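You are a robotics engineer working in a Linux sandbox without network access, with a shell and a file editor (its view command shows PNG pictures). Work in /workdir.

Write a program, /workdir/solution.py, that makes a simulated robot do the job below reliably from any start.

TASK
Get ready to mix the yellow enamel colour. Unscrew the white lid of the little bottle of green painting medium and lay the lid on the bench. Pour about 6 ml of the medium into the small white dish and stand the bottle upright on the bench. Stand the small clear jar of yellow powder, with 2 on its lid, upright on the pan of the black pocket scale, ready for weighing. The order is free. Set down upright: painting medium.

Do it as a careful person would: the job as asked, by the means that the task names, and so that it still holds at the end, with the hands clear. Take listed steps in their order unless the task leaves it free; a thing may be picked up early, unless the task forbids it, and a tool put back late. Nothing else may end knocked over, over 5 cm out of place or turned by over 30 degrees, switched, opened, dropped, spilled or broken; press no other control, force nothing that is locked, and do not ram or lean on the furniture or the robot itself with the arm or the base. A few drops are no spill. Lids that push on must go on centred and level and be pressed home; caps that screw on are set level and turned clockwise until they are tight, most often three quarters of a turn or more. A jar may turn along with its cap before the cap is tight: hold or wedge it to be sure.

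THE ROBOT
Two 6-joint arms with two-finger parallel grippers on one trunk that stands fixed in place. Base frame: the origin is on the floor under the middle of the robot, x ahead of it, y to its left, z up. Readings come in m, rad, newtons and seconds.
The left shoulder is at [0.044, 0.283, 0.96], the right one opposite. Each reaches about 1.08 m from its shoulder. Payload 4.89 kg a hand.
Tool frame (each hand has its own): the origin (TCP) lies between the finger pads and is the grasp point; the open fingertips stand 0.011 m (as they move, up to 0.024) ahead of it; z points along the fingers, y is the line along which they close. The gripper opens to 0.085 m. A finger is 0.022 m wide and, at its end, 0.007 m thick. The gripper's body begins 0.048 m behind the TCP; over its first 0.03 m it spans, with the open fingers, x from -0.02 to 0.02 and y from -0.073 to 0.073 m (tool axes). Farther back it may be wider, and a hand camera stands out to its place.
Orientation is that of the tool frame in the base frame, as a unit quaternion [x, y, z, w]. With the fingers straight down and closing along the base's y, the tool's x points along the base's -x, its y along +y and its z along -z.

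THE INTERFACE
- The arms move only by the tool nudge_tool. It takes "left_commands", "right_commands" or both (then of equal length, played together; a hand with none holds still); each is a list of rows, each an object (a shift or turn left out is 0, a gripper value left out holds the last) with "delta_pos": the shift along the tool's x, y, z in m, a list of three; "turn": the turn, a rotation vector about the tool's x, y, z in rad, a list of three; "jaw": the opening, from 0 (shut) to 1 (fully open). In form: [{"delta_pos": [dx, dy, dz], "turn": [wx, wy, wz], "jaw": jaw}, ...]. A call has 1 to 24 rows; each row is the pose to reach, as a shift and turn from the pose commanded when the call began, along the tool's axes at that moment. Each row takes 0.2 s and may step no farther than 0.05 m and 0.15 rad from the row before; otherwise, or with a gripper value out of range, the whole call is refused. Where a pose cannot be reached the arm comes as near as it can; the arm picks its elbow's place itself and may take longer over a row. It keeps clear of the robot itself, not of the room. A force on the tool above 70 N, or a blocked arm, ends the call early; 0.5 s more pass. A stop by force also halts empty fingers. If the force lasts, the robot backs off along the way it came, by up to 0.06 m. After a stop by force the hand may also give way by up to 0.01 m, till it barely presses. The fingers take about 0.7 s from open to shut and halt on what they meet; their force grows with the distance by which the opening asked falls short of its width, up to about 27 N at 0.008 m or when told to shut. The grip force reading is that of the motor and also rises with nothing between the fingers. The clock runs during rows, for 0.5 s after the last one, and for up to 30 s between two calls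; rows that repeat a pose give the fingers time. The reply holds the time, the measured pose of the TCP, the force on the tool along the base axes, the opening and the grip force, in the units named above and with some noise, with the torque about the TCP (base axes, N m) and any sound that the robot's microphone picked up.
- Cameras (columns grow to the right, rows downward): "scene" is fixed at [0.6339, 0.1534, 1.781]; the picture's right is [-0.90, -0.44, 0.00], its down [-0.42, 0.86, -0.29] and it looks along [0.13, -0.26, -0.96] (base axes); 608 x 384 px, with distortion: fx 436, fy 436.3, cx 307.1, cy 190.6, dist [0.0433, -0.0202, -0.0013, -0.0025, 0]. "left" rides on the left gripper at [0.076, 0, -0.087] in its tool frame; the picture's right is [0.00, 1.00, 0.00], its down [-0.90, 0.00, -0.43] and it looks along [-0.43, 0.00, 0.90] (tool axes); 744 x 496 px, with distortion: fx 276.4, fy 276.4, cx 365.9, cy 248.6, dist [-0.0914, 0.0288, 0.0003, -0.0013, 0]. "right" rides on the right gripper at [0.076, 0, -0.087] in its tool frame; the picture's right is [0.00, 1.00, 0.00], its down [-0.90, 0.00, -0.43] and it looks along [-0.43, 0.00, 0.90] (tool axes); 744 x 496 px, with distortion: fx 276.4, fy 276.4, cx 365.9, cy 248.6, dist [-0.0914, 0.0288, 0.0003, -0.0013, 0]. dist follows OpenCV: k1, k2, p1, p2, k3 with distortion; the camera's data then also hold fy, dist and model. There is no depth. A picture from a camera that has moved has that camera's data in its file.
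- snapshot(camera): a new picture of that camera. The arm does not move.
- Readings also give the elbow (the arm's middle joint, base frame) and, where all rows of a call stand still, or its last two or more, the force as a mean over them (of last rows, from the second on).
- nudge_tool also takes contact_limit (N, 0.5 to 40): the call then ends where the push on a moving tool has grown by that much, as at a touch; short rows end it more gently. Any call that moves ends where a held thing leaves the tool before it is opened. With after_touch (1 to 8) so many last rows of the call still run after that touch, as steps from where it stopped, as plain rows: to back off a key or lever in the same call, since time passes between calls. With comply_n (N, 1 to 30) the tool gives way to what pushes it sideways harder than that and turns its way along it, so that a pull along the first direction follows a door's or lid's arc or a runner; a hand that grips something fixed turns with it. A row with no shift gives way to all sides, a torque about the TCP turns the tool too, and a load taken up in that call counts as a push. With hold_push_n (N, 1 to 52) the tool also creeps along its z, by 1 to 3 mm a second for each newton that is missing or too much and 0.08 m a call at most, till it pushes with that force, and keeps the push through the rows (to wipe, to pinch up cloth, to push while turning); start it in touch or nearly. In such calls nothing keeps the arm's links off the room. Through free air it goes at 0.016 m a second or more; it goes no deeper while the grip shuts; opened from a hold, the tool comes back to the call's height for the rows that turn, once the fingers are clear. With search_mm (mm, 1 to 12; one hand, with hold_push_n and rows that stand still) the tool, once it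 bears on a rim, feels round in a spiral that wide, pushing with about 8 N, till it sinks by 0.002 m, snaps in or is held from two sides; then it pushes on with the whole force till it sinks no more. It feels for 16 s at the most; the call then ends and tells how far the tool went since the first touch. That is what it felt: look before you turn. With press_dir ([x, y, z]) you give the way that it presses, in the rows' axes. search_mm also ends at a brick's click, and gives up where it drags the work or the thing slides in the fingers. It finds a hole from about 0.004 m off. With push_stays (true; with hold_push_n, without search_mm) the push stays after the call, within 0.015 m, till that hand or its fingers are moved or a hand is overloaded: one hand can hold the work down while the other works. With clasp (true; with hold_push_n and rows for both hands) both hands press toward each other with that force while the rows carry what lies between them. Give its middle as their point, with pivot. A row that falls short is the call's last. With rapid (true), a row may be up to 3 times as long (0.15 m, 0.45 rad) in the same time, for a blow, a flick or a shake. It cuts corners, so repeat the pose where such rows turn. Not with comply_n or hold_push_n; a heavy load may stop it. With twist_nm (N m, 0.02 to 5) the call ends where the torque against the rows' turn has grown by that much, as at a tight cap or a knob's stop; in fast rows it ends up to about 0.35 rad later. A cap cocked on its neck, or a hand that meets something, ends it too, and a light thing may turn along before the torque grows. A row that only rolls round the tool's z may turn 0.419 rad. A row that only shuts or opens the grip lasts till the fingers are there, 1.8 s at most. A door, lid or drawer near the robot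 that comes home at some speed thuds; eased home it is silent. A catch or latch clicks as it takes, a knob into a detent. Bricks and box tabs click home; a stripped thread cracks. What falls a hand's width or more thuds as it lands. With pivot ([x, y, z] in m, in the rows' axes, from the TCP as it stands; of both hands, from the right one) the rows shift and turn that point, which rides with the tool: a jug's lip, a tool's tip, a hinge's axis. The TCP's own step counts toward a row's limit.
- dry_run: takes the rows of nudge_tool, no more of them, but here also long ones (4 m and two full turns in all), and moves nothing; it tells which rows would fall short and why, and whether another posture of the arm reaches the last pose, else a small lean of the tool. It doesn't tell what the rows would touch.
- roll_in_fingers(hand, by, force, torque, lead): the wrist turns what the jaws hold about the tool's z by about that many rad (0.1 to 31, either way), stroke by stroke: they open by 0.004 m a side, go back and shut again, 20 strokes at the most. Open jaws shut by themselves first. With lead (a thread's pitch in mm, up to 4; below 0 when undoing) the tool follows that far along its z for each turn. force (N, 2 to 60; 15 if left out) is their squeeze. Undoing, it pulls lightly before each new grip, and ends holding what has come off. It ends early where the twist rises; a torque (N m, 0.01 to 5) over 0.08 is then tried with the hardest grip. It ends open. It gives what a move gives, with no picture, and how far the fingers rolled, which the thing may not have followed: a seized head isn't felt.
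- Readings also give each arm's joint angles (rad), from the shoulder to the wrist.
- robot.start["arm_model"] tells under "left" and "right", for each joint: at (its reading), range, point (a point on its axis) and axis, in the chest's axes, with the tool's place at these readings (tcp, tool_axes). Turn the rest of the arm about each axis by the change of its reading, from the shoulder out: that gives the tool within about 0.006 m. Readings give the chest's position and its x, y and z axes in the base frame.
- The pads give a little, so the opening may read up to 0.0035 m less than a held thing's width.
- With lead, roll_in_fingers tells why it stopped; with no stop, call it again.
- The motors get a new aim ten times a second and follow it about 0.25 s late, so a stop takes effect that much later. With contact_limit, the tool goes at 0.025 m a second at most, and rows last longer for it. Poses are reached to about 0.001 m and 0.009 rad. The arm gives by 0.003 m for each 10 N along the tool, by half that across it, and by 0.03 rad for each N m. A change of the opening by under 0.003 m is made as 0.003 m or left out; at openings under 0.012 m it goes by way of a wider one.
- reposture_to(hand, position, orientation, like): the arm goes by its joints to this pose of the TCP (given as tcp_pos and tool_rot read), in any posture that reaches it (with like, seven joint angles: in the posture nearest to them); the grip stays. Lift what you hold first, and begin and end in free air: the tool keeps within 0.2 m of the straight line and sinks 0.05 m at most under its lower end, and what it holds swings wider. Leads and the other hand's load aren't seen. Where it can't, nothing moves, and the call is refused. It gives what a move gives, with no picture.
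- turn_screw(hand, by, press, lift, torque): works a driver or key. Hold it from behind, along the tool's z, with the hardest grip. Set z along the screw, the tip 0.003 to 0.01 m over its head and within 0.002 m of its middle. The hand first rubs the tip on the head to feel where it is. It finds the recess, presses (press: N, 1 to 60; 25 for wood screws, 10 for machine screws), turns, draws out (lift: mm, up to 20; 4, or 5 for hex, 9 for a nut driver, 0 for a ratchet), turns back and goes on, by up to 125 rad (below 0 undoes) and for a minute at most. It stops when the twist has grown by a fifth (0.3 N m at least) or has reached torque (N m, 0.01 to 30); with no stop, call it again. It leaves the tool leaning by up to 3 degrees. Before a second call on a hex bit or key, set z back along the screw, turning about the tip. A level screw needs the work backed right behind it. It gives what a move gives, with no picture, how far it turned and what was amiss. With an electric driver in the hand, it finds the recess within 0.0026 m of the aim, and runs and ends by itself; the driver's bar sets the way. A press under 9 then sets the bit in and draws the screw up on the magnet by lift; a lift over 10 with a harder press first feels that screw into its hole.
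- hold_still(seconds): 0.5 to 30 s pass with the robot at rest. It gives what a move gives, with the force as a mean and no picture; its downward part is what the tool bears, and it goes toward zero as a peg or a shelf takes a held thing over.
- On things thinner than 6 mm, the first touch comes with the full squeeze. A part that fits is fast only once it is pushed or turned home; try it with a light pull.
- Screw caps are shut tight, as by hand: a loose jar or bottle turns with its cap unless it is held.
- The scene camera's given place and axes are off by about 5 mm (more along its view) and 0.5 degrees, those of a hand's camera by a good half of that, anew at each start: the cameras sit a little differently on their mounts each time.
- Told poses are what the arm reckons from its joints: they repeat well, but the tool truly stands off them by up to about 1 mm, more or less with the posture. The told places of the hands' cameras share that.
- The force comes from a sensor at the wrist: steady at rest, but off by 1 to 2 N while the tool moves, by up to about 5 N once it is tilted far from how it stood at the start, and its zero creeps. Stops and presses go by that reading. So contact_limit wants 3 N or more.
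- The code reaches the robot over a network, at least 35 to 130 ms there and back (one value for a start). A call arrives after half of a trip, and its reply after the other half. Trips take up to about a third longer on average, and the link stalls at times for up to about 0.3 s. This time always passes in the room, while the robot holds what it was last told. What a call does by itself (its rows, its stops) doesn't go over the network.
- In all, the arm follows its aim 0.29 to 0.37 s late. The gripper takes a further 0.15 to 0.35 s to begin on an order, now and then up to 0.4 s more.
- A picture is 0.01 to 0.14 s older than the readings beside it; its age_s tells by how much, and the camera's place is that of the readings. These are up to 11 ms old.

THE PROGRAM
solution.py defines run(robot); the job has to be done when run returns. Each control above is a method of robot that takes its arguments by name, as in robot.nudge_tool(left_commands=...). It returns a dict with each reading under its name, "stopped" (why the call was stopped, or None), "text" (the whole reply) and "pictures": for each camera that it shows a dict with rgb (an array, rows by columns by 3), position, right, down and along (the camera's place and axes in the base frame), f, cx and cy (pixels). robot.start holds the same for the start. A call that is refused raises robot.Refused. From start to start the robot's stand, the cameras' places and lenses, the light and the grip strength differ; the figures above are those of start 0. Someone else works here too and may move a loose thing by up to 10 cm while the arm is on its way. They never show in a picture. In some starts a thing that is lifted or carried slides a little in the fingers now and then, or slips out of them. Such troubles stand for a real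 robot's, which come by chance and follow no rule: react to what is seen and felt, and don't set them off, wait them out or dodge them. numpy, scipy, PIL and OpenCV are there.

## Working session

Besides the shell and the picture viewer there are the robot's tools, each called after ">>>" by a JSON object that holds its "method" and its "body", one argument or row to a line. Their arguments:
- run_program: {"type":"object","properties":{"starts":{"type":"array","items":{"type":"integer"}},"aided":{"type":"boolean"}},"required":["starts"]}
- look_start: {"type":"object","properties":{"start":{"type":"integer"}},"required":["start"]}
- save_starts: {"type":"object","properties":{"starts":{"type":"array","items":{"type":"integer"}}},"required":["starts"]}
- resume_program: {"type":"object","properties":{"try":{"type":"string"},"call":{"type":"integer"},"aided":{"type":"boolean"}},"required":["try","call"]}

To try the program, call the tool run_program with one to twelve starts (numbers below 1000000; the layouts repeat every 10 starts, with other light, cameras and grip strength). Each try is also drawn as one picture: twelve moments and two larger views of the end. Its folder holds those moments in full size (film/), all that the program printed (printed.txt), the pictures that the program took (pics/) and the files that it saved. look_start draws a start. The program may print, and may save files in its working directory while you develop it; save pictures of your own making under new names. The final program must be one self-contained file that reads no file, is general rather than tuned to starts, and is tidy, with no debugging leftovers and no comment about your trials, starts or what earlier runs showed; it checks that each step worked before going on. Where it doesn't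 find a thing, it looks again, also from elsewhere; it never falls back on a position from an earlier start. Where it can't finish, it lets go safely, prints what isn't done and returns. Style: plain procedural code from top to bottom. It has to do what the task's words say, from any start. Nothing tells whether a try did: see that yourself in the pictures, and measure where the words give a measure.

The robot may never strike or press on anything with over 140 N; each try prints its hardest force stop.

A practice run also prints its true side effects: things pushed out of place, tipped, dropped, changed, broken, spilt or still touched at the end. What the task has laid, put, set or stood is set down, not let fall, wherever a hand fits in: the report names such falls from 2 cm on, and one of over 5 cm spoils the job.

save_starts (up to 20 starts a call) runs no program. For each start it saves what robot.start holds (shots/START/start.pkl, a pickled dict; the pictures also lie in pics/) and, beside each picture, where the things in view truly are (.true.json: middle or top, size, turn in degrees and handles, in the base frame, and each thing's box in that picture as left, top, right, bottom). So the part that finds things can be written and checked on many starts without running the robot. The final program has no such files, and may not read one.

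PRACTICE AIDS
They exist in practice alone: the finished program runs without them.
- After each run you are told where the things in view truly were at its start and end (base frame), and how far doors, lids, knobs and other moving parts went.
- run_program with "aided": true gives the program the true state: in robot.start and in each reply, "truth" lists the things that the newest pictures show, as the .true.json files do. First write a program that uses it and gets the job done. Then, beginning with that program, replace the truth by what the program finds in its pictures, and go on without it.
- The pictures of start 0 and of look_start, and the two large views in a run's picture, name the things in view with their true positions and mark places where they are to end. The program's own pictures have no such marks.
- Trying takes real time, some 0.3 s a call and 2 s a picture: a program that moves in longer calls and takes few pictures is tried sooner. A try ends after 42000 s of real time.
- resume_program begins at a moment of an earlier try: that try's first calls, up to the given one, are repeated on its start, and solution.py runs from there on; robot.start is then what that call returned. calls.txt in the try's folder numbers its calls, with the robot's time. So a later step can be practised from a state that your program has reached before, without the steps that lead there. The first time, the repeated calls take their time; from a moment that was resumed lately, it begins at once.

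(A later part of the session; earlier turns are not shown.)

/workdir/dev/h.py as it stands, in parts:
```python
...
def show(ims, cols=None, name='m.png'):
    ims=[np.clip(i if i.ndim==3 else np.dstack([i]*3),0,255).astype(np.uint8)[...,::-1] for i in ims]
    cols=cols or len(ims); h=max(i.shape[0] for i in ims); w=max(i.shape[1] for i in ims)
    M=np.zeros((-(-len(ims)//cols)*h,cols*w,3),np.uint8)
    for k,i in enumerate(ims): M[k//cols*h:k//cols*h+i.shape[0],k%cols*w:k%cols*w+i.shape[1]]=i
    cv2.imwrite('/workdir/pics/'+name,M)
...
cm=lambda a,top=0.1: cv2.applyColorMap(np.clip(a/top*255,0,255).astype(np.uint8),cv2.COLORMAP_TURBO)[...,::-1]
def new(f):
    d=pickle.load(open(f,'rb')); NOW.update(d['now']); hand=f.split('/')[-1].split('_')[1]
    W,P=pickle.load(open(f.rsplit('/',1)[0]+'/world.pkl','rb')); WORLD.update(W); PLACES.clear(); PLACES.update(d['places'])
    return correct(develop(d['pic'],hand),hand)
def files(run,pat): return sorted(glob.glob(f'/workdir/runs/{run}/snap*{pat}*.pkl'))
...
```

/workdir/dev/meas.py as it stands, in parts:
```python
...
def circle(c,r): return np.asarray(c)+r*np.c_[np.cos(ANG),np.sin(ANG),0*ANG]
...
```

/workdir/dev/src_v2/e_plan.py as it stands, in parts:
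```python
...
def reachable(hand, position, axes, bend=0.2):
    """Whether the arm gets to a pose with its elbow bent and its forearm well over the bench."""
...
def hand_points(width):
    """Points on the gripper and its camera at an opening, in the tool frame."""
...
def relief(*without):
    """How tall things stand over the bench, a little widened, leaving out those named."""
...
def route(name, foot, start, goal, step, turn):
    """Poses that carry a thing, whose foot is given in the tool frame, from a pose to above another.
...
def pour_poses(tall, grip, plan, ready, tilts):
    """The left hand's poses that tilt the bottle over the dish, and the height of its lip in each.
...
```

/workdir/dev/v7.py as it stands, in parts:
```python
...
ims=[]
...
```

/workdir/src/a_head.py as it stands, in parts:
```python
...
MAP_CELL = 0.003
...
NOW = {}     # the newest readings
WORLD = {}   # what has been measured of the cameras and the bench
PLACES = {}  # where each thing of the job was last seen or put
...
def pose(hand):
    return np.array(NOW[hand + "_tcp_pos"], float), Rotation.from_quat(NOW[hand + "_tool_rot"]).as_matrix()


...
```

```bash
cd /workdir; for r in runs/026*; do echo == $r; grep -v '^$' $r/printed.txt | grep -v "fill_level\|set_opening\|attempt True" | sed -n '5,200p' | cut -c1-150; done
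```

```text
== runs/026_start20
103.6 #13 jar OK 0.84 [0.8315 0.1675 0.7992] 1 0.011
108.3 #14 jar OK 0.75 [0.8295 0.1675 0.7992] 1 0.011
INJECT moved jar [0.83       0.166      0.79923937] [0.7614     0.2159     0.79923937]
130.2 #15 bottle OK 0.87 [0.7495 0.03   0.7992] 1 0.01
134.9 #16 bottle OK 0.82 [0.7495 0.0305 0.7992] 1 0.01
  TRUTH 142.2 survey>shift_thing>carry_over | painting medium bottle lid [ 0.788 -0.036  0.858] tilt 0 yaw -90.0 ['left'] [ 0.3  0.  14.3]
INJECT moved bottle [0.749      0.03       0.79923937] [ 0.7882     -0.036       0.79923937]
158.7 #17 dish OK 0.89 [ 0.8495 -0.1095  0.7992] 1 0.015
163.1 #18 dish OK 0.88 [ 0.849  -0.11    0.7992] 1 0.015
  TRUTH 170.0 survey>shift_thing>carry_over | white mixing dish [ 0.87  -0.062  0.822] tilt 0 yaw -105.0 [] 
  TRUTH 173.8 survey>shift_thing>set_down>lower>move | white mixing dish [ 0.871 -0.063  0.81 ] tilt 0 yaw -105.0 [] 
INJECT moved dish [ 0.8495     -0.11        0.79923937] [ 0.8696     -0.0622      0.79923937]
186.4 #19 jar NO 0.00 [0.8295 0.152  0.7992] 1 0.011
190.8 #20 jar NO 0.00 [0.8255 0.166  0.7992] 1 0.011
190.8 #20 jar OK 0.87 [0.7635 0.216  0.7992] 2 0.18
195.9 #21 jar OK 0.72 [0.7615 0.2155 0.7992] 1 0.011
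  TRUTH 208.9 jar_onto_pan>shift_thing>carry_over | painting medium bottle [ 0.844 -0.051  0.825] tilt 0 yaw -89.0 ['left'] [-10.7   1.3  27. ]
  TRUTH 208.9 jar_onto_pan>shift_thing>carry_over | white mixing dish [ 0.88  -0.066  0.81 ] tilt 0 yaw -107.0 [] 
  TRUTH 208.9 jar_onto_pan>shift_thing>carry_over | yellow powder jar [ 0.832 -0.045  0.86 ] tilt 1 yaw -112.0 ['left'] [ 2.2  0.4 -8.1]
  TRUTH 208.9 jar_onto_pan>shift_thing>carry_over | painting medium bottle lid [ 0.844 -0.051  0.846] tilt 0 yaw -89.0 ['left'] [-11.    1.2   6. ]
224.5 #22 pan OK 0.56 [ 0.73   -0.33    0.7992] 1 0.028
229.3 #23 jar NO 0.28 [ 0.8493 -0.037   0.7992] 1 0.011
233.6 #24 jar NO 0.41 [ 0.8318 -0.028   0.7992] 1 0.011
233.6 #24 jar NO 0.00 [ 0.8313 -0.1945  0.7992] 2 0.18
239.8 #25 jar NO 0.44 [ 0.8463 -0.057   0.7992] 1 0.011
239.8 #25 jar NO 0.00 [0.8293 0.1055 0.7992] 3 0.18
245.2 #26 jar NO 0.00 [ 0.8293 -0.0625  0.7992] 1 0.011
245.2 #26 jar NO 0.00 [0.8273 0.1055 0.7992] 3 0.18
249.4 #27 jar NO 0.00 [ 0.8153 -0.0485  0.7992] 1 0.011
249.4 #27 jar NO 0.15 [ 0.8463 -0.0605  0.7992] 3 0.18
252.8 #28 jar NO 0.00 [ 0.8153 -0.0485  0.7992] 1 0.011
252.8 #28 jar NO 0.11 [0.9993 0.03   0.7992] 3 0.18
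Not done: standing the jar of yellow powder on the scale (the jar is nowhere to be seen).
252.8 attempt False
261.9 #29 bottle NO -0.00 [0.7325 0.026  0.7992] 1 0.01
266.3 #30 bottle NO 0.00 [0.7325 0.026  0.7992] 1 0.01
266.3 #30 bottle NO 0.34 [ 0.8525 -0.06    0.7992] 2 0.18
272.5 #31 bottle NO 0.00 [0.7325 0.026  0.7992] 1 0.01
272.5 #31 bottle NO 0.34 [ 0.8525 -0.06    0.7992] 3 0.18
278.0 #32 bottle NO -0.00 [0.7325 0.026  0.7992] 1 0.01
278.0 #32 bottle NO 0.43 [ 0.851  -0.045   0.7992] 3 0.18
282.4 #33 bottle NO -0.00 [0.7325 0.026  0.7992] 1 0.01
282.4 #33 bottle NO 0.38 [ 0.8845 -0.094   0.7992] 3 0.18
285.8 #34 bottle NO 0.00 [0.7325 0.026  0.7992] 1 0.01
285.8 #34 bottle NO 0.17 [ 0.741  -0.1435  0.7992] 3 0.18
Not done: unscrewing the lid and laying it on the bench (the bottle is nowhere to be seen).
285.8 attempt False
Not done: pouring the medium and standing the bottle on the bench (the bottle is still shut).
289.6 attempt False
 END 301.3 [True, False, True, True, False, True, True, False, True, True]
== runs/026_start21
108.3 #13 jar OK 0.84 [0.732  0.1665 0.801 ] 1 0.011
113.2 #14 jar OK 0.73 [0.731  0.1675 0.801 ] 1 0.011
INJECT moved jar [0.7315     0.167      0.80095408] [0.6624     0.2171     0.80095408]
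135.8 #15 bottle OK 0.86 [0.65  0.03  0.801] 1 0.01
140.8 #16 bottle OK 0.83 [0.65  0.03  0.801] 1 0.01
  TRUTH 148.0 survey>shift_thing>carry_over | painting medium bottle lid [ 0.69  -0.036  0.857] tilt 0 yaw -90.0 ['left'] [ 0.6 -0.2 16.2]
INJECT moved bottle [0.65       0.031      0.80095408] [ 0.6906     -0.0358      0.80095408]
163.8 #17 dish OK 0.91 [ 0.749  -0.1095  0.801 ] 1 0.015
168.4 #18 dish OK 0.91 [ 0.7495 -0.1095  0.801 ] 1 0.015
  TRUTH 176.3 survey>shift_thing>carry_over | white mixing dish [ 0.762 -0.063  0.821] tilt 0 yaw -120.0 [] 
  TRUTH 180.0 survey>shift_thing>set_down>lower>move | white mixing dish [ 0.762 -0.063  0.81 ] tilt 0 yaw -120.0 [] 
INJECT moved dish [ 0.7495     -0.109       0.80095408] [ 0.7619     -0.0628      0.80095408]
191.5 #19 pan OK 0.59 [ 0.63  -0.33   0.801] 1 0.028
197.7 #20 jar NO 0.00 [0.739 0.165 0.801] 1 0.011
201.5 #21 jar NO 0.00 [0.713 0.169 0.801] 1 0.011
201.5 #21 jar OK 0.77 [0.662 0.216 0.801] 2 0.18
207.9 #22 jar OK 0.75 [0.661 0.217 0.801] 1 0.011
  TRUTH 223.1 jar_onto_pan>carry_over | painting medium bottle [ 0.725 -0.052  0.825] tilt 0 yaw -87.0 [] 
225.6 #23 pan OK 0.24 [ 0.624 -0.33   0.801] 1 0.028
236.2 #24 pan OK 0.51 [ 0.63  -0.33   0.801] 1 0.028
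239.4 #25 jar OK 0.70 [ 0.6356 -0.33    0.82  ] 1 0.011
  TRUTH 246.2 open_bottle>take_bottle>find>travel | painting medium bottle lid [ 0.725 -0.052  0.846] tilt 0 yaw -87.0 [] 
247.3 #26 bottle NO 0.00 [0.6335 0.027  0.801 ] 1 0.01
251.9 #27 bottle NO 0.00 [0.6335 0.027  0.801 ] 1 0.01
251.9 #27 bottle OK 0.83 [ 0.7245 -0.0515  0.801 ] 2 0.18
251.9 side_grip (np.float64(2.0297690962993213), np.float64(-1.7976891295541595))
251.9 side_grip (np.float64(1.9676563895526522), np.float64(-1.7976891295541595))
251.9 side_grip (np.float64(2.0629060915950443), np.float64(-2.076941809873252))
251.9 side_grip (np.float64(1.7675287619865991), np.float64(-1.7976891295541595))
251.9 side_grip (np.float64(2.2264644788245147), np.float64(-1.7976891295541595))
251.9 side_grip (np.float64(2.2095421833291464), np.float64(-1.7976891295541595))
251.9 side_grip (np.float64(2.1356256380936482), np.float64(-1.7976891295541595))
251.9 side_grip (np.float64(1.7800849671187822), np.float64(-1.7976891295541595))
251.9 side_grip (np.float64(2.3540662408002797), np.float64(-1.7976891295541595))
251.9 side_grip (np.float64(1.4963635693797612), np.float64(-1.7976891295541595))
251.9 side_grip (np.float64(1.2082787759697595), np.float64(-1.7976891295541595))
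251.9 side_grip (np.float64(2.6382743118412657), np.float64(-2.076941809873252))
251.9 side_grip (np.float64(1.7388594490781748), np.float64(-1.7976891295541595))
251.9 side_grip (np.float64(0.6449066560153601), np.float64(-1.7976891295541595))
251.9 side_grip (np.float64(0.7139576312323538), np.float64(-1.7976891295541595))
251.9 side_grip (np.float64(0.9701584744357484), np.float64(-1.7976891295541595))
251.9 side_grip (np.float64(0.4464510148587957), np.float64(-1.7976891295541595))
251.9 side_grip (np.float64(0.5835606202433525), np.float64(-1.7976891295541595))
251.9 side_grip (np.float64(1.42821568805517), np.float64(-2.2165681500327987))
251.9 side_grip (np.float64(0.7518658816016147), np.float64(-1.7976891295541595))
251.9 side_grip (np.float64(1.0075998982176912), np.float64(-2.356194490192345))
251.9 side_grip (np.float64(1.5982852094766384), np.float64(-2.356194490192345))
251.9 side_grip (np.float64(0.8445757559053838), np.float64(-2.2165681500327987))
251.9 side_grip (np.float64(0.3281515816537164), np.float64(-1.7976891295541595))
251.9 side_grip (np.float64(0.5966717535504548), np.float64(-2.2165681500327987))
251.9 side_grip (np.float64(0.16407257242550222), np.float64(-1.7976891295541595))
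251.9 side_grip (np.float64(0.25436107139938446), np.float64(-1.7976891295541595))
251.9 side_grip (np.float64(0.09622291718525922), np.float64(-1.7976891295541595))
251.9 side_grip (np.float64(0.14903443271559447), np.float64(-1.7976891295541595))
251.9 side_grip (np.float64(0.36965465873482395), np.float64(-2.2165681500327987))
251.9 side_grip (np.float64(0.03509063349038988), np.float64(-1.7976891295541595))
251.9 side_grip (np.float64(0.034347353827290816), np.float64(-1.6580627893946132))
251.9 side_grip (np.float64(0.10595957710048676), np.float64(-1.6580627893946132))
251.9 side_grip (np.float64(0.0), np.float64(-1.7976891295541595))
259.5 #28 bottle OK 0.84 [ 0.725  -0.0525  0.801 ] 1 0.01
264.1 #29 bottle OK 0.79 [ 0.725 -0.052  0.801] 1 0.01
  TRUTH 271.1 open_bottle>take_bottle>shift_thing>carry_over | painting medium bottle lid [0.628 0.    0.858] tilt 1 yaw -87.0 ['left'] [-0.5  0.2 15.
281.0 #30 bottle OK 0.87 [ 6.266e-01 -6.000e-04  8.010e-01] 1 0.01
281.0 side_grip (np.float64(0.0), np.float64(-1.7976891295541595))
289.6 #31 bottle OK 0.84 [0.6271 0.0014 0.801 ] 1 0.01
  TRUTH 367.8 open_bottle>unscrew>move | painting medium bottle lid [ 0.62  -0.028  0.867] tilt 0 yaw -46.0 ['right'] [ 0.4  0.6 19.7]
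386.4 #32 lid OK 0.90 [ 0.653  -0.2068  0.801 ] 1 0.01
392.9 #33 dish NO 0.20 [ 0.76  -0.118  0.801] 1 0.015
397.5 #34 dish NO 0.20 [ 0.765  -0.1155  0.801 ] 1 0.015
397.5 #34 dish OK 0.91 [ 0.7625 -0.0625  0.801 ] 2 0.18
408.3 #35 open bottle OK 0.82 [ 0.6291 -0.0011  0.801 ] 1 0.008
408.3 side_grip (np.float64(0.0), np.float64(-1.7976891295541595))
416.1 #36 open bottle OK 0.72 [ 0.6266 -0.0021  0.801 ] 1 0.008
416.1 gauge (True, array([0.6273, 0.0012, 0.801 ]), np.float64(36.4))
423.6 plan_pour (array([ -62.9, -102.9,  -62.9]), array([46.3, 66.1]))
  STOP 428.4 pour_dose>pour_once>carry_bottle stopped in row 16 (left hand): the force on the tool passed its limit at 70 N (the readings are from aft
  TRUTH 428.4 pour_dose>pour_once>carry_bottle | painting medium bottle [ 0.713 -0.033  0.825] tilt 0 yaw -92.0 [] 
  TRUTH 432.0 pour_dose>pour_once>stand_bottle>carry_bottle | painting medium bottle [ 0.633 -0.001  0.825] tilt 0 yaw -91.0 ['left'] [-19.1  -0.6  22
  TRUTH 433.1 pour_dose>pour_once>stand_bottle>lower>move | painting medium bottle [ 0.632 -0.002  0.829] tilt 1 yaw -91.0 ['left'] [-14.5  -0.1  21.5
441.0 #38 open bottle OK 0.86 [ 0.6323 -0.0015  0.801 ] 1 0.008
441.0 gauge (True, array([ 6.325e-01, -3.000e-04,  8.010e-01]), np.float64(36.9))
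450.7 #39 dish OK 0.91 [ 0.762 -0.062  0.801] 1 0.015
453.5 #40 dish OK 0.91 [ 0.7615 -0.0625  0.801 ] 1 0.015
453.5 pool_volume 0.00
458.2 #41 dish OK 0.92 [ 0.762  -0.0625  0.801 ] 1 0.015
458.2 pool_volume 0.00
464.6 #42 dish OK 0.91 [ 0.762  -0.0625  0.801 ] 1 0.015
464.6 pool_volume 0.00
474.1 #43 open bottle OK 0.87 [ 0.6345 -0.0023  0.801 ] 1 0.008
474.1 side_grip (np.float64(0.0), np.float64(-1.7976891295541595))
481.9 #44 open bottle OK 0.78 [ 0.6325 -0.0028  0.801 ] 1 0.008
481.9 gauge (True, array([ 6.33e-01, -5.00e-04,  8.01e-01]), np.float64(36.4))
489.0 plan_pour (array([ -62.6, -102.6,  -62.6]), array([46.3, 66.1]))
  TRUTH 494.4 pour_dose>pour_once>carry_bottle | painting medium bottle [ 0.736 -0.012  0.842] tilt 0 yaw -90.0 ['left'] [-11.5  -0.4  18.8]
  TRUTH 494.4 pour_dose>pour_once>carry_bottle | maroon powder jar [0.741 0.054 0.809] tilt 0 yaw -90.0 [] 
  TRUTH 508.1 pour_dose>pour_once>stand_bottle | pink powder jar [0.728 0.02  0.809] tilt 0 yaw -88.0 [] 
508.1 #47 open bottle OK 0.82 [ 0.635  -0.0015  0.801 ] 1 0.008
508.1 gauge (True, array([ 6.352e-01, -1.000e-04,  8.010e-01]), np.float64(36.4))
517.8 #48 dish OK 0.91 [ 0.762  -0.0625  0.801 ] 1 0.015
520.6 #49 dish OK 0.91 [ 0.7615 -0.0625  0.801 ] 1 0.015
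520.6 pool_volume 0.00
525.4 #50 dish OK 0.92 [ 0.762  -0.0625  0.801 ] 1 0.015
525.4 pool_volume 0.00
532.0 #51 dish OK 0.92 [ 0.762  -0.0625  0.801 ] 1 0.015
532.0 pool_volume 0.00
541.4 #52 open bottle OK 0.86 [ 0.6367 -0.0016  0.801 ] 1 0.008
541.4 side_grip (np.float64(0.011319512562366407), np.float64(-1.7976891295541595))
549.1 #53 open bottle OK 0.78 [ 0.6342 -0.0031  0.801 ] 1 0.008
549.1 gauge (True, array([6.35e-01, 2.00e-04, 8.01e-01]), np.float64(36.6))
555.9 plan_pour (array([ -62.9, -102.9,  -62.9]), array([45.9, 66.1]))
562.6 #55 dish NO 0.07 [ 0.7635 -0.069   0.801 ] 1 0.015
  TRUTH 567.1 pour_dose>pour_once>stand_bottle>carry_bottle | painting medium bottle [0.636 0.001 0.838] tilt 0 yaw -91.0 ['left'] [ 0.7 -0.3 12.2]
575.2 #56 open bottle OK 0.77 [6.356e-01 1.000e-04 8.010e-01] 1 0.008
575.2 gauge (True, array([0.636, 0.002, 0.801]), np.float64(36.6))
585.3 #57 dish OK 0.91 [ 0.762  -0.0625  0.801 ] 1 0.015
588.1 #58 dish OK 0.91 [ 0.7615 -0.062   0.801 ] 1 0.015
588.1 pool_volume 0.00
592.8 #59 dish OK 0.92 [ 0.7615 -0.0625  0.801 ] 1 0.015
592.8 pool_volume 0.00
599.2 #60 dish OK 0.92 [ 0.762  -0.0625  0.801 ] 1 0.015
599.2 pool_volume 0.00
608.7 #61 open bottle OK 0.86 [0.637 0.    0.801] 1 0.008
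608.7 side_grip (np.float64(0.005718030003383223), np.float64(-1.7976891295541595))
616.5 #62 open bottle OK 0.78 [ 0.635 -0.001  0.801] 1 0.008
616.5 gauge (True, array([0.6356, 0.0017, 0.801 ]), np.float64(36.6))
623.5 plan_pour (array([ -63., -103.,  -63.]), array([45.9, 66.1]))
629.7 #64 dish NO 0.07 [ 0.7635 -0.069   0.801 ] 1 0.015
642.8 #65 open bottle OK 0.83 [0.6359 0.0017 0.801 ] 1 0.008
642.8 gauge (True, array([0.6362, 0.003 , 0.801 ]), np.float64(36.6))
652.8 #66 dish OK 0.91 [ 0.762  -0.0625  0.801 ] 1 0.015
655.5 #67 dish OK 0.91 [ 0.762  -0.0625  0.801 ] 1 0.015
655.5 pool_volume 0.00
660.2 #68 dish OK 0.92 [ 0.762  -0.0625  0.801 ] 1 0.015
660.2 pool_volume 0.00
666.6 #69 dish OK 0.91 [ 0.762 -0.062  0.801] 1 0.015
666.6 pool_volume 0.00
676.0 #70 open bottle OK 0.87 [6.377e-01 5.000e-04 8.010e-01] 1 0.008
676.0 side_grip (np.float64(0.01665501743238673), np.float64(-1.7976891295541595))
683.8 #71 open bottle OK 0.75 [ 6.357e-01 -5.000e-04  8.010e-01] 1 0.008
683.8 gauge (True, array([0.6364, 0.0026, 0.801 ]), np.float64(36.4))
690.0 plan_pour (array([ -63.2, -103.2,  -63.2]), array([46.3, 66.1]))
  TRUTH 695.4 pour_dose>pour_once>carry_bottle | painting medium bottle [ 0.735 -0.011  0.844] tilt 0 yaw -92.0 ['left'] [-9.5 -0.1 19.7]
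708.9 #74 open bottle OK 0.87 [0.6373 0.0009 0.801 ] 1 0.008
708.9 gauge (True, array([0.6375, 0.0019, 0.801 ]), np.float64(36.7))
718.7 #75 dish OK 0.91 [ 0.762  -0.0625  0.801 ] 1 0.015
721.5 #76 dish OK 0.91 [ 0.7615 -0.0625  0.801 ] 1 0.015
721.5 pool_volume 0.00
726.2 #77 dish OK 0.92 [ 0.762  -0.0625  0.801 ] 1 0.015
726.2 pool_volume 0.00
732.7 #78 dish OK 0.91 [ 0.762  -0.0625  0.801 ] 1 0.015
732.7 pool_volume 0.00
742.0 #79 open bottle OK 0.86 [6.39e-01 4.00e-04 8.01e-01] 1 0.008
742.0 side_grip (np.float64(0.023185486122882404), np.float64(-1.7976891295541595))
749.8 #80 open bottle OK 0.79 [ 6.37e-01 -1.00e-04  8.01e-01] 1 0.008
749.8 gauge (True, array([0.6374, 0.0019, 0.801 ]), np.float64(36.7))
756.7 plan_pour (array([ -63., -103.,  -63.]), array([45.7, 66.1]))
762.7 #82 dish NO 0.08 [ 0.764 -0.069  0.801] 1 0.015
775.6 #83 open bottle OK 0.86 [6.368e-01 6.000e-04 8.010e-01] 1 0.008
775.6 gauge (True, array([0.6371, 0.002 , 0.801 ]), np.float64(36.8))
785.6 #84 dish OK 0.91 [ 0.762  -0.0625  0.801 ] 1 0.015
788.3 #85 dish OK 0.91 [ 0.762  -0.0625  0.801 ] 1 0.015
788.3 pool_volume 0.00
793.0 #86 dish OK 0.92 [ 0.762  -0.0625  0.801 ] 1 0.015
793.0 pool_volume 0.00
799.4 #87 dish OK 0.92 [ 0.762  -0.0625  0.801 ] 1 0.015
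799.4 pool_volume 0.00
808.8 #88 open bottle OK 0.88 [6.386e-01 5.000e-04 8.010e-01] 1 0.008
808.8 side_grip (np.float64(0.021990522302407056), np.float64(-1.7976891295541595))
816.6 #89 open bottle OK 0.78 [ 6.366e-01 -5.000e-04  8.010e-01] 1 0.008
816.6 gauge (True, array([0.6371, 0.002 , 0.801 ]), np.float64(36.6))
Not done: pouring the medium and standing the bottle on the bench (the dish holds about 0.0 ml).
822.0 attempt False
 END 842.2 [True, True, True, 'L36.4', 'L36.9', 0.0, 0.0, 0.0, 'L36.4', 'L36.4', 0.0, 0.0, 0.0, 'L36.6', 'L36.6', 0.0, 0.0, 0.0, 'L36.6', 'L36.6', 0.0
```

```bash
cd /workdir; grep STOP runs/026_start21/printed.txt | cut -c1-700; cat dev/v7.py; ls runs/026_start21/*.pkl | sed -n '36,50p'; cat > dev/v17.py <<'EOF'
exec(open('/workdir/dev/h.py').read())
r='026_start21'; ims=[]
for k in (37,46,55):
    f=files(r,f'{k:03d}')[0]; p=new(f); ims.append(p['rgb']*130); print(NOW['left_joint angles'],NOW['left_elbow'],pose('left')[0],NOW['left_wrist_force'])
p=new(files(r,'037')[0]); position,upright=pose('left'); foot=(PLACES['open bottle']-position)@upright
tall=relief('open bottle','dish'); ready=math.radians(46.3); plan=np.radians([-62.9,-102.9,-62.9])
way=route('open bottle',foot,pose('left'),pour_poses(tall,(foot,upright),plan,ready,[0,ready])[0][0],0.01,0.06)
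im=np.ascontiguousarray(cv2.resize(cm(relief('open bottle'),0.06),None,fx=5,fy=5,interpolation=0))
px=lambda q:tuple(int(v) for v in ((q-WORLD['grid'][0,0])/MAP_CELL*5+2)[1::-1])
for i,(q,a) in enumerate(way):
    print(i+1,q,(q+a@foot).round(3),reachable('left',q,a)); cv2.circle(im,px(q+a@foot),2,(255,255,255),-1)
for q in way[15][0]+hand_points(0.028)@way[15][1].T:
    if q[2]<0.84: cv2.circle(im,px(q),1,(255,0,255),-1)
ims.append(im[200:696,550:1294]); show(ims,2)
EOF
python3 dev/v17.py
```

```text
  STOP 428.4 pour_dose>pour_once>carry_bottle stopped in row 16 (left hand): the force on the tool passed its limit at 70 N (the readings are from after the stop); the commanded pose is now the measured one
exec(open('/workdir/dev/h.py').read())
ims=[]
for r in sys.argv[1:]:
    ps=[new(f) for f in files(r,'survey')[:12]]; new(files(r,'012')[0]); map_bench(ps)
    t=relief(); im=cm(t).copy(); im[(~WORLD['bare'])&(t<0.003)]=(90,90,90); im=cv2.resize(im,None,fx=2,fy=2,interpolation=0)
    def draw(way,foot,col):
        hs=[]
        for q,a in way:
            c=q+a@foot; hs.append(round((c[2]-WORLD['bench'])*1000)); ij=((c-WORLD['grid'][0,0])/MAP_CELL*2).astype(int); cv2.circle(im,(int(ij[1]),int(ij[0])),1,col,-1)
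        print(hs)
    foot=top_grip_height('jar')*UP; g=PLACES['pan']+PAN_HEIGHT*UP
    t0=time.time(); draw(route('jar',foot,(PLACES['jar']+foot,DOWN),(g+foot,DOWN),0.015,0.1),foot,(255,255,0)); print(time.time()-t0)
    PLACES['jar']=g
    cr,hd=side_grip(PLACES['bottle']); print(r,'side',cr,math.degrees(hd))
    PLACES['open bottle']=PLACES.pop('bottle'); q,a=side_pose(PLACES['open bottle'],hd); foot=(PLACES['open bottle']-q)@a
    tall=relief('open bottle','dish'); ready,st=tilt_for(0.0405,0),tilt_for(0.04-6/ML_PER_METRE,POUR_HEAD)
    t0=time.time(); plan=plan_pour(tall,(foot,a),ready,st); P,H=pour_poses(tall,(foot,a),plan,ready,[0,ready,st]); print(np.degrees([*plan,ready,st]),H,time.time()-t0)
    draw(route('open bottle',foot,(q,a),P[0],0.01,0.06),foot,(255,255,255))
    print([[reachable(hand,np.array([x,y*SIDE[hand],0.8+z])+sh,tool_axes(SIDE[hand]*math.radians(hh),math.radians(l))) for x,y,z,hh,l in LOOKOUTS].count(True) for hand in SIDE for sh in ([0,0,-0.03],[0,0,0],[0,0,0.04],[0.03,0.04,0],[-0.04,-0.04,0])])
    ims.append(im[60:400,60:560])
show(ims,2)
runs/026_start21/snap035_left_pourdose-takebottle-find.pkl
runs/026_start21/snap036_left_pourdose-takebottle.pkl
runs/026_start21/snap037_left_pourdose-pouronce.pkl
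runs/026_start21/snap038_left_pourdose-pouronce-standbottle.pkl
runs/026_start21/snap039_right_pourdose-measurepool-find.pkl
runs/026_start21/snap040_right_pourdose-measurepool.pkl
runs/026_start21/snap041_right_pourdose-measurepool.pkl
runs/026_start21/snap042_right_pourdose-measurepool.pkl
runs/026_start21/snap043_left_pourdose-takebottle-find.pkl
runs/026_start21/snap044_left_pourdose-takebottle.pkl
runs/026_start21/snap045_left_pourdose-pouronce.pkl
runs/026_start21/snap046_left_pourdose-pouronce.pkl
runs/026_start21/snap047_left_pourdose-pouronce-standbottle.pkl
runs/026_start21/snap048_right_pourdose-measurepool-find.pkl
runs/026_start21/snap049_right_pourdose-measurepool.pkl
[0.082, 0.791, 0.0, 1.7, 2.133, 0.387, 1.187] [0.3601, 0.3881, 1.2589] [0.6296 0.0139 0.8267] [0.5, 1.9, 1.1]
[0.087, 0.916, 0.0, 1.311, 1.894, 0.389, 1.21] [0.395, 0.3838, 1.2189] [0.7385 0.0013 0.8604] [-0.6, 1.4, 0.2]
[0.089, 0.918, 0.0, 1.302, 1.883, 0.396, 1.21] [0.396, 0.383, 1.218] [0.7391 0.001  0.8602] [-0.6, 1.8, 0.3]
1 [0.6296 0.0139 0.8327] [0.627 0.001 0.807] True
2 [0.6296 0.0139 0.8387] [0.627 0.001 0.813] True
3 [0.6296 0.0139 0.8387] [0.627 0.001 0.813] True
4 [0.6371 0.0088 0.8419] [ 0.635 -0.004  0.816] True
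5 [0.6442 0.0032 0.8419] [ 0.642 -0.01   0.816] True
6 [ 0.651  -0.0029  0.849 ] [ 0.649 -0.016  0.823] True
7 [ 0.6578 -0.0088  0.8535] [ 0.656 -0.022  0.828] True
8 [ 0.6654 -0.0138  0.8535] [ 0.663 -0.027  0.828] True
9 [ 0.6741 -0.0165  0.8535] [ 0.672 -0.029  0.828] True
10 [ 0.6831 -0.0173  0.8535] [ 0.681 -0.03   0.828] True
11 [ 0.6922 -0.0179  0.8535] [ 0.69  -0.031  0.828] True
12 [ 0.7012 -0.0189  0.8535] [ 0.699 -0.032  0.828] True
13 [ 0.7103 -0.0192  0.8607] [ 0.708 -0.032  0.835] True
14 [ 0.719  -0.0168  0.8607] [ 0.717 -0.03   0.835] True
15 [ 0.7265 -0.0118  0.8607] [ 0.724 -0.024  0.835] True
16 [ 0.7329 -0.0054  0.8607] [ 0.731 -0.018  0.835] True
17 [0.7383 0.002  0.8607] [ 0.736 -0.011  0.835] True
```

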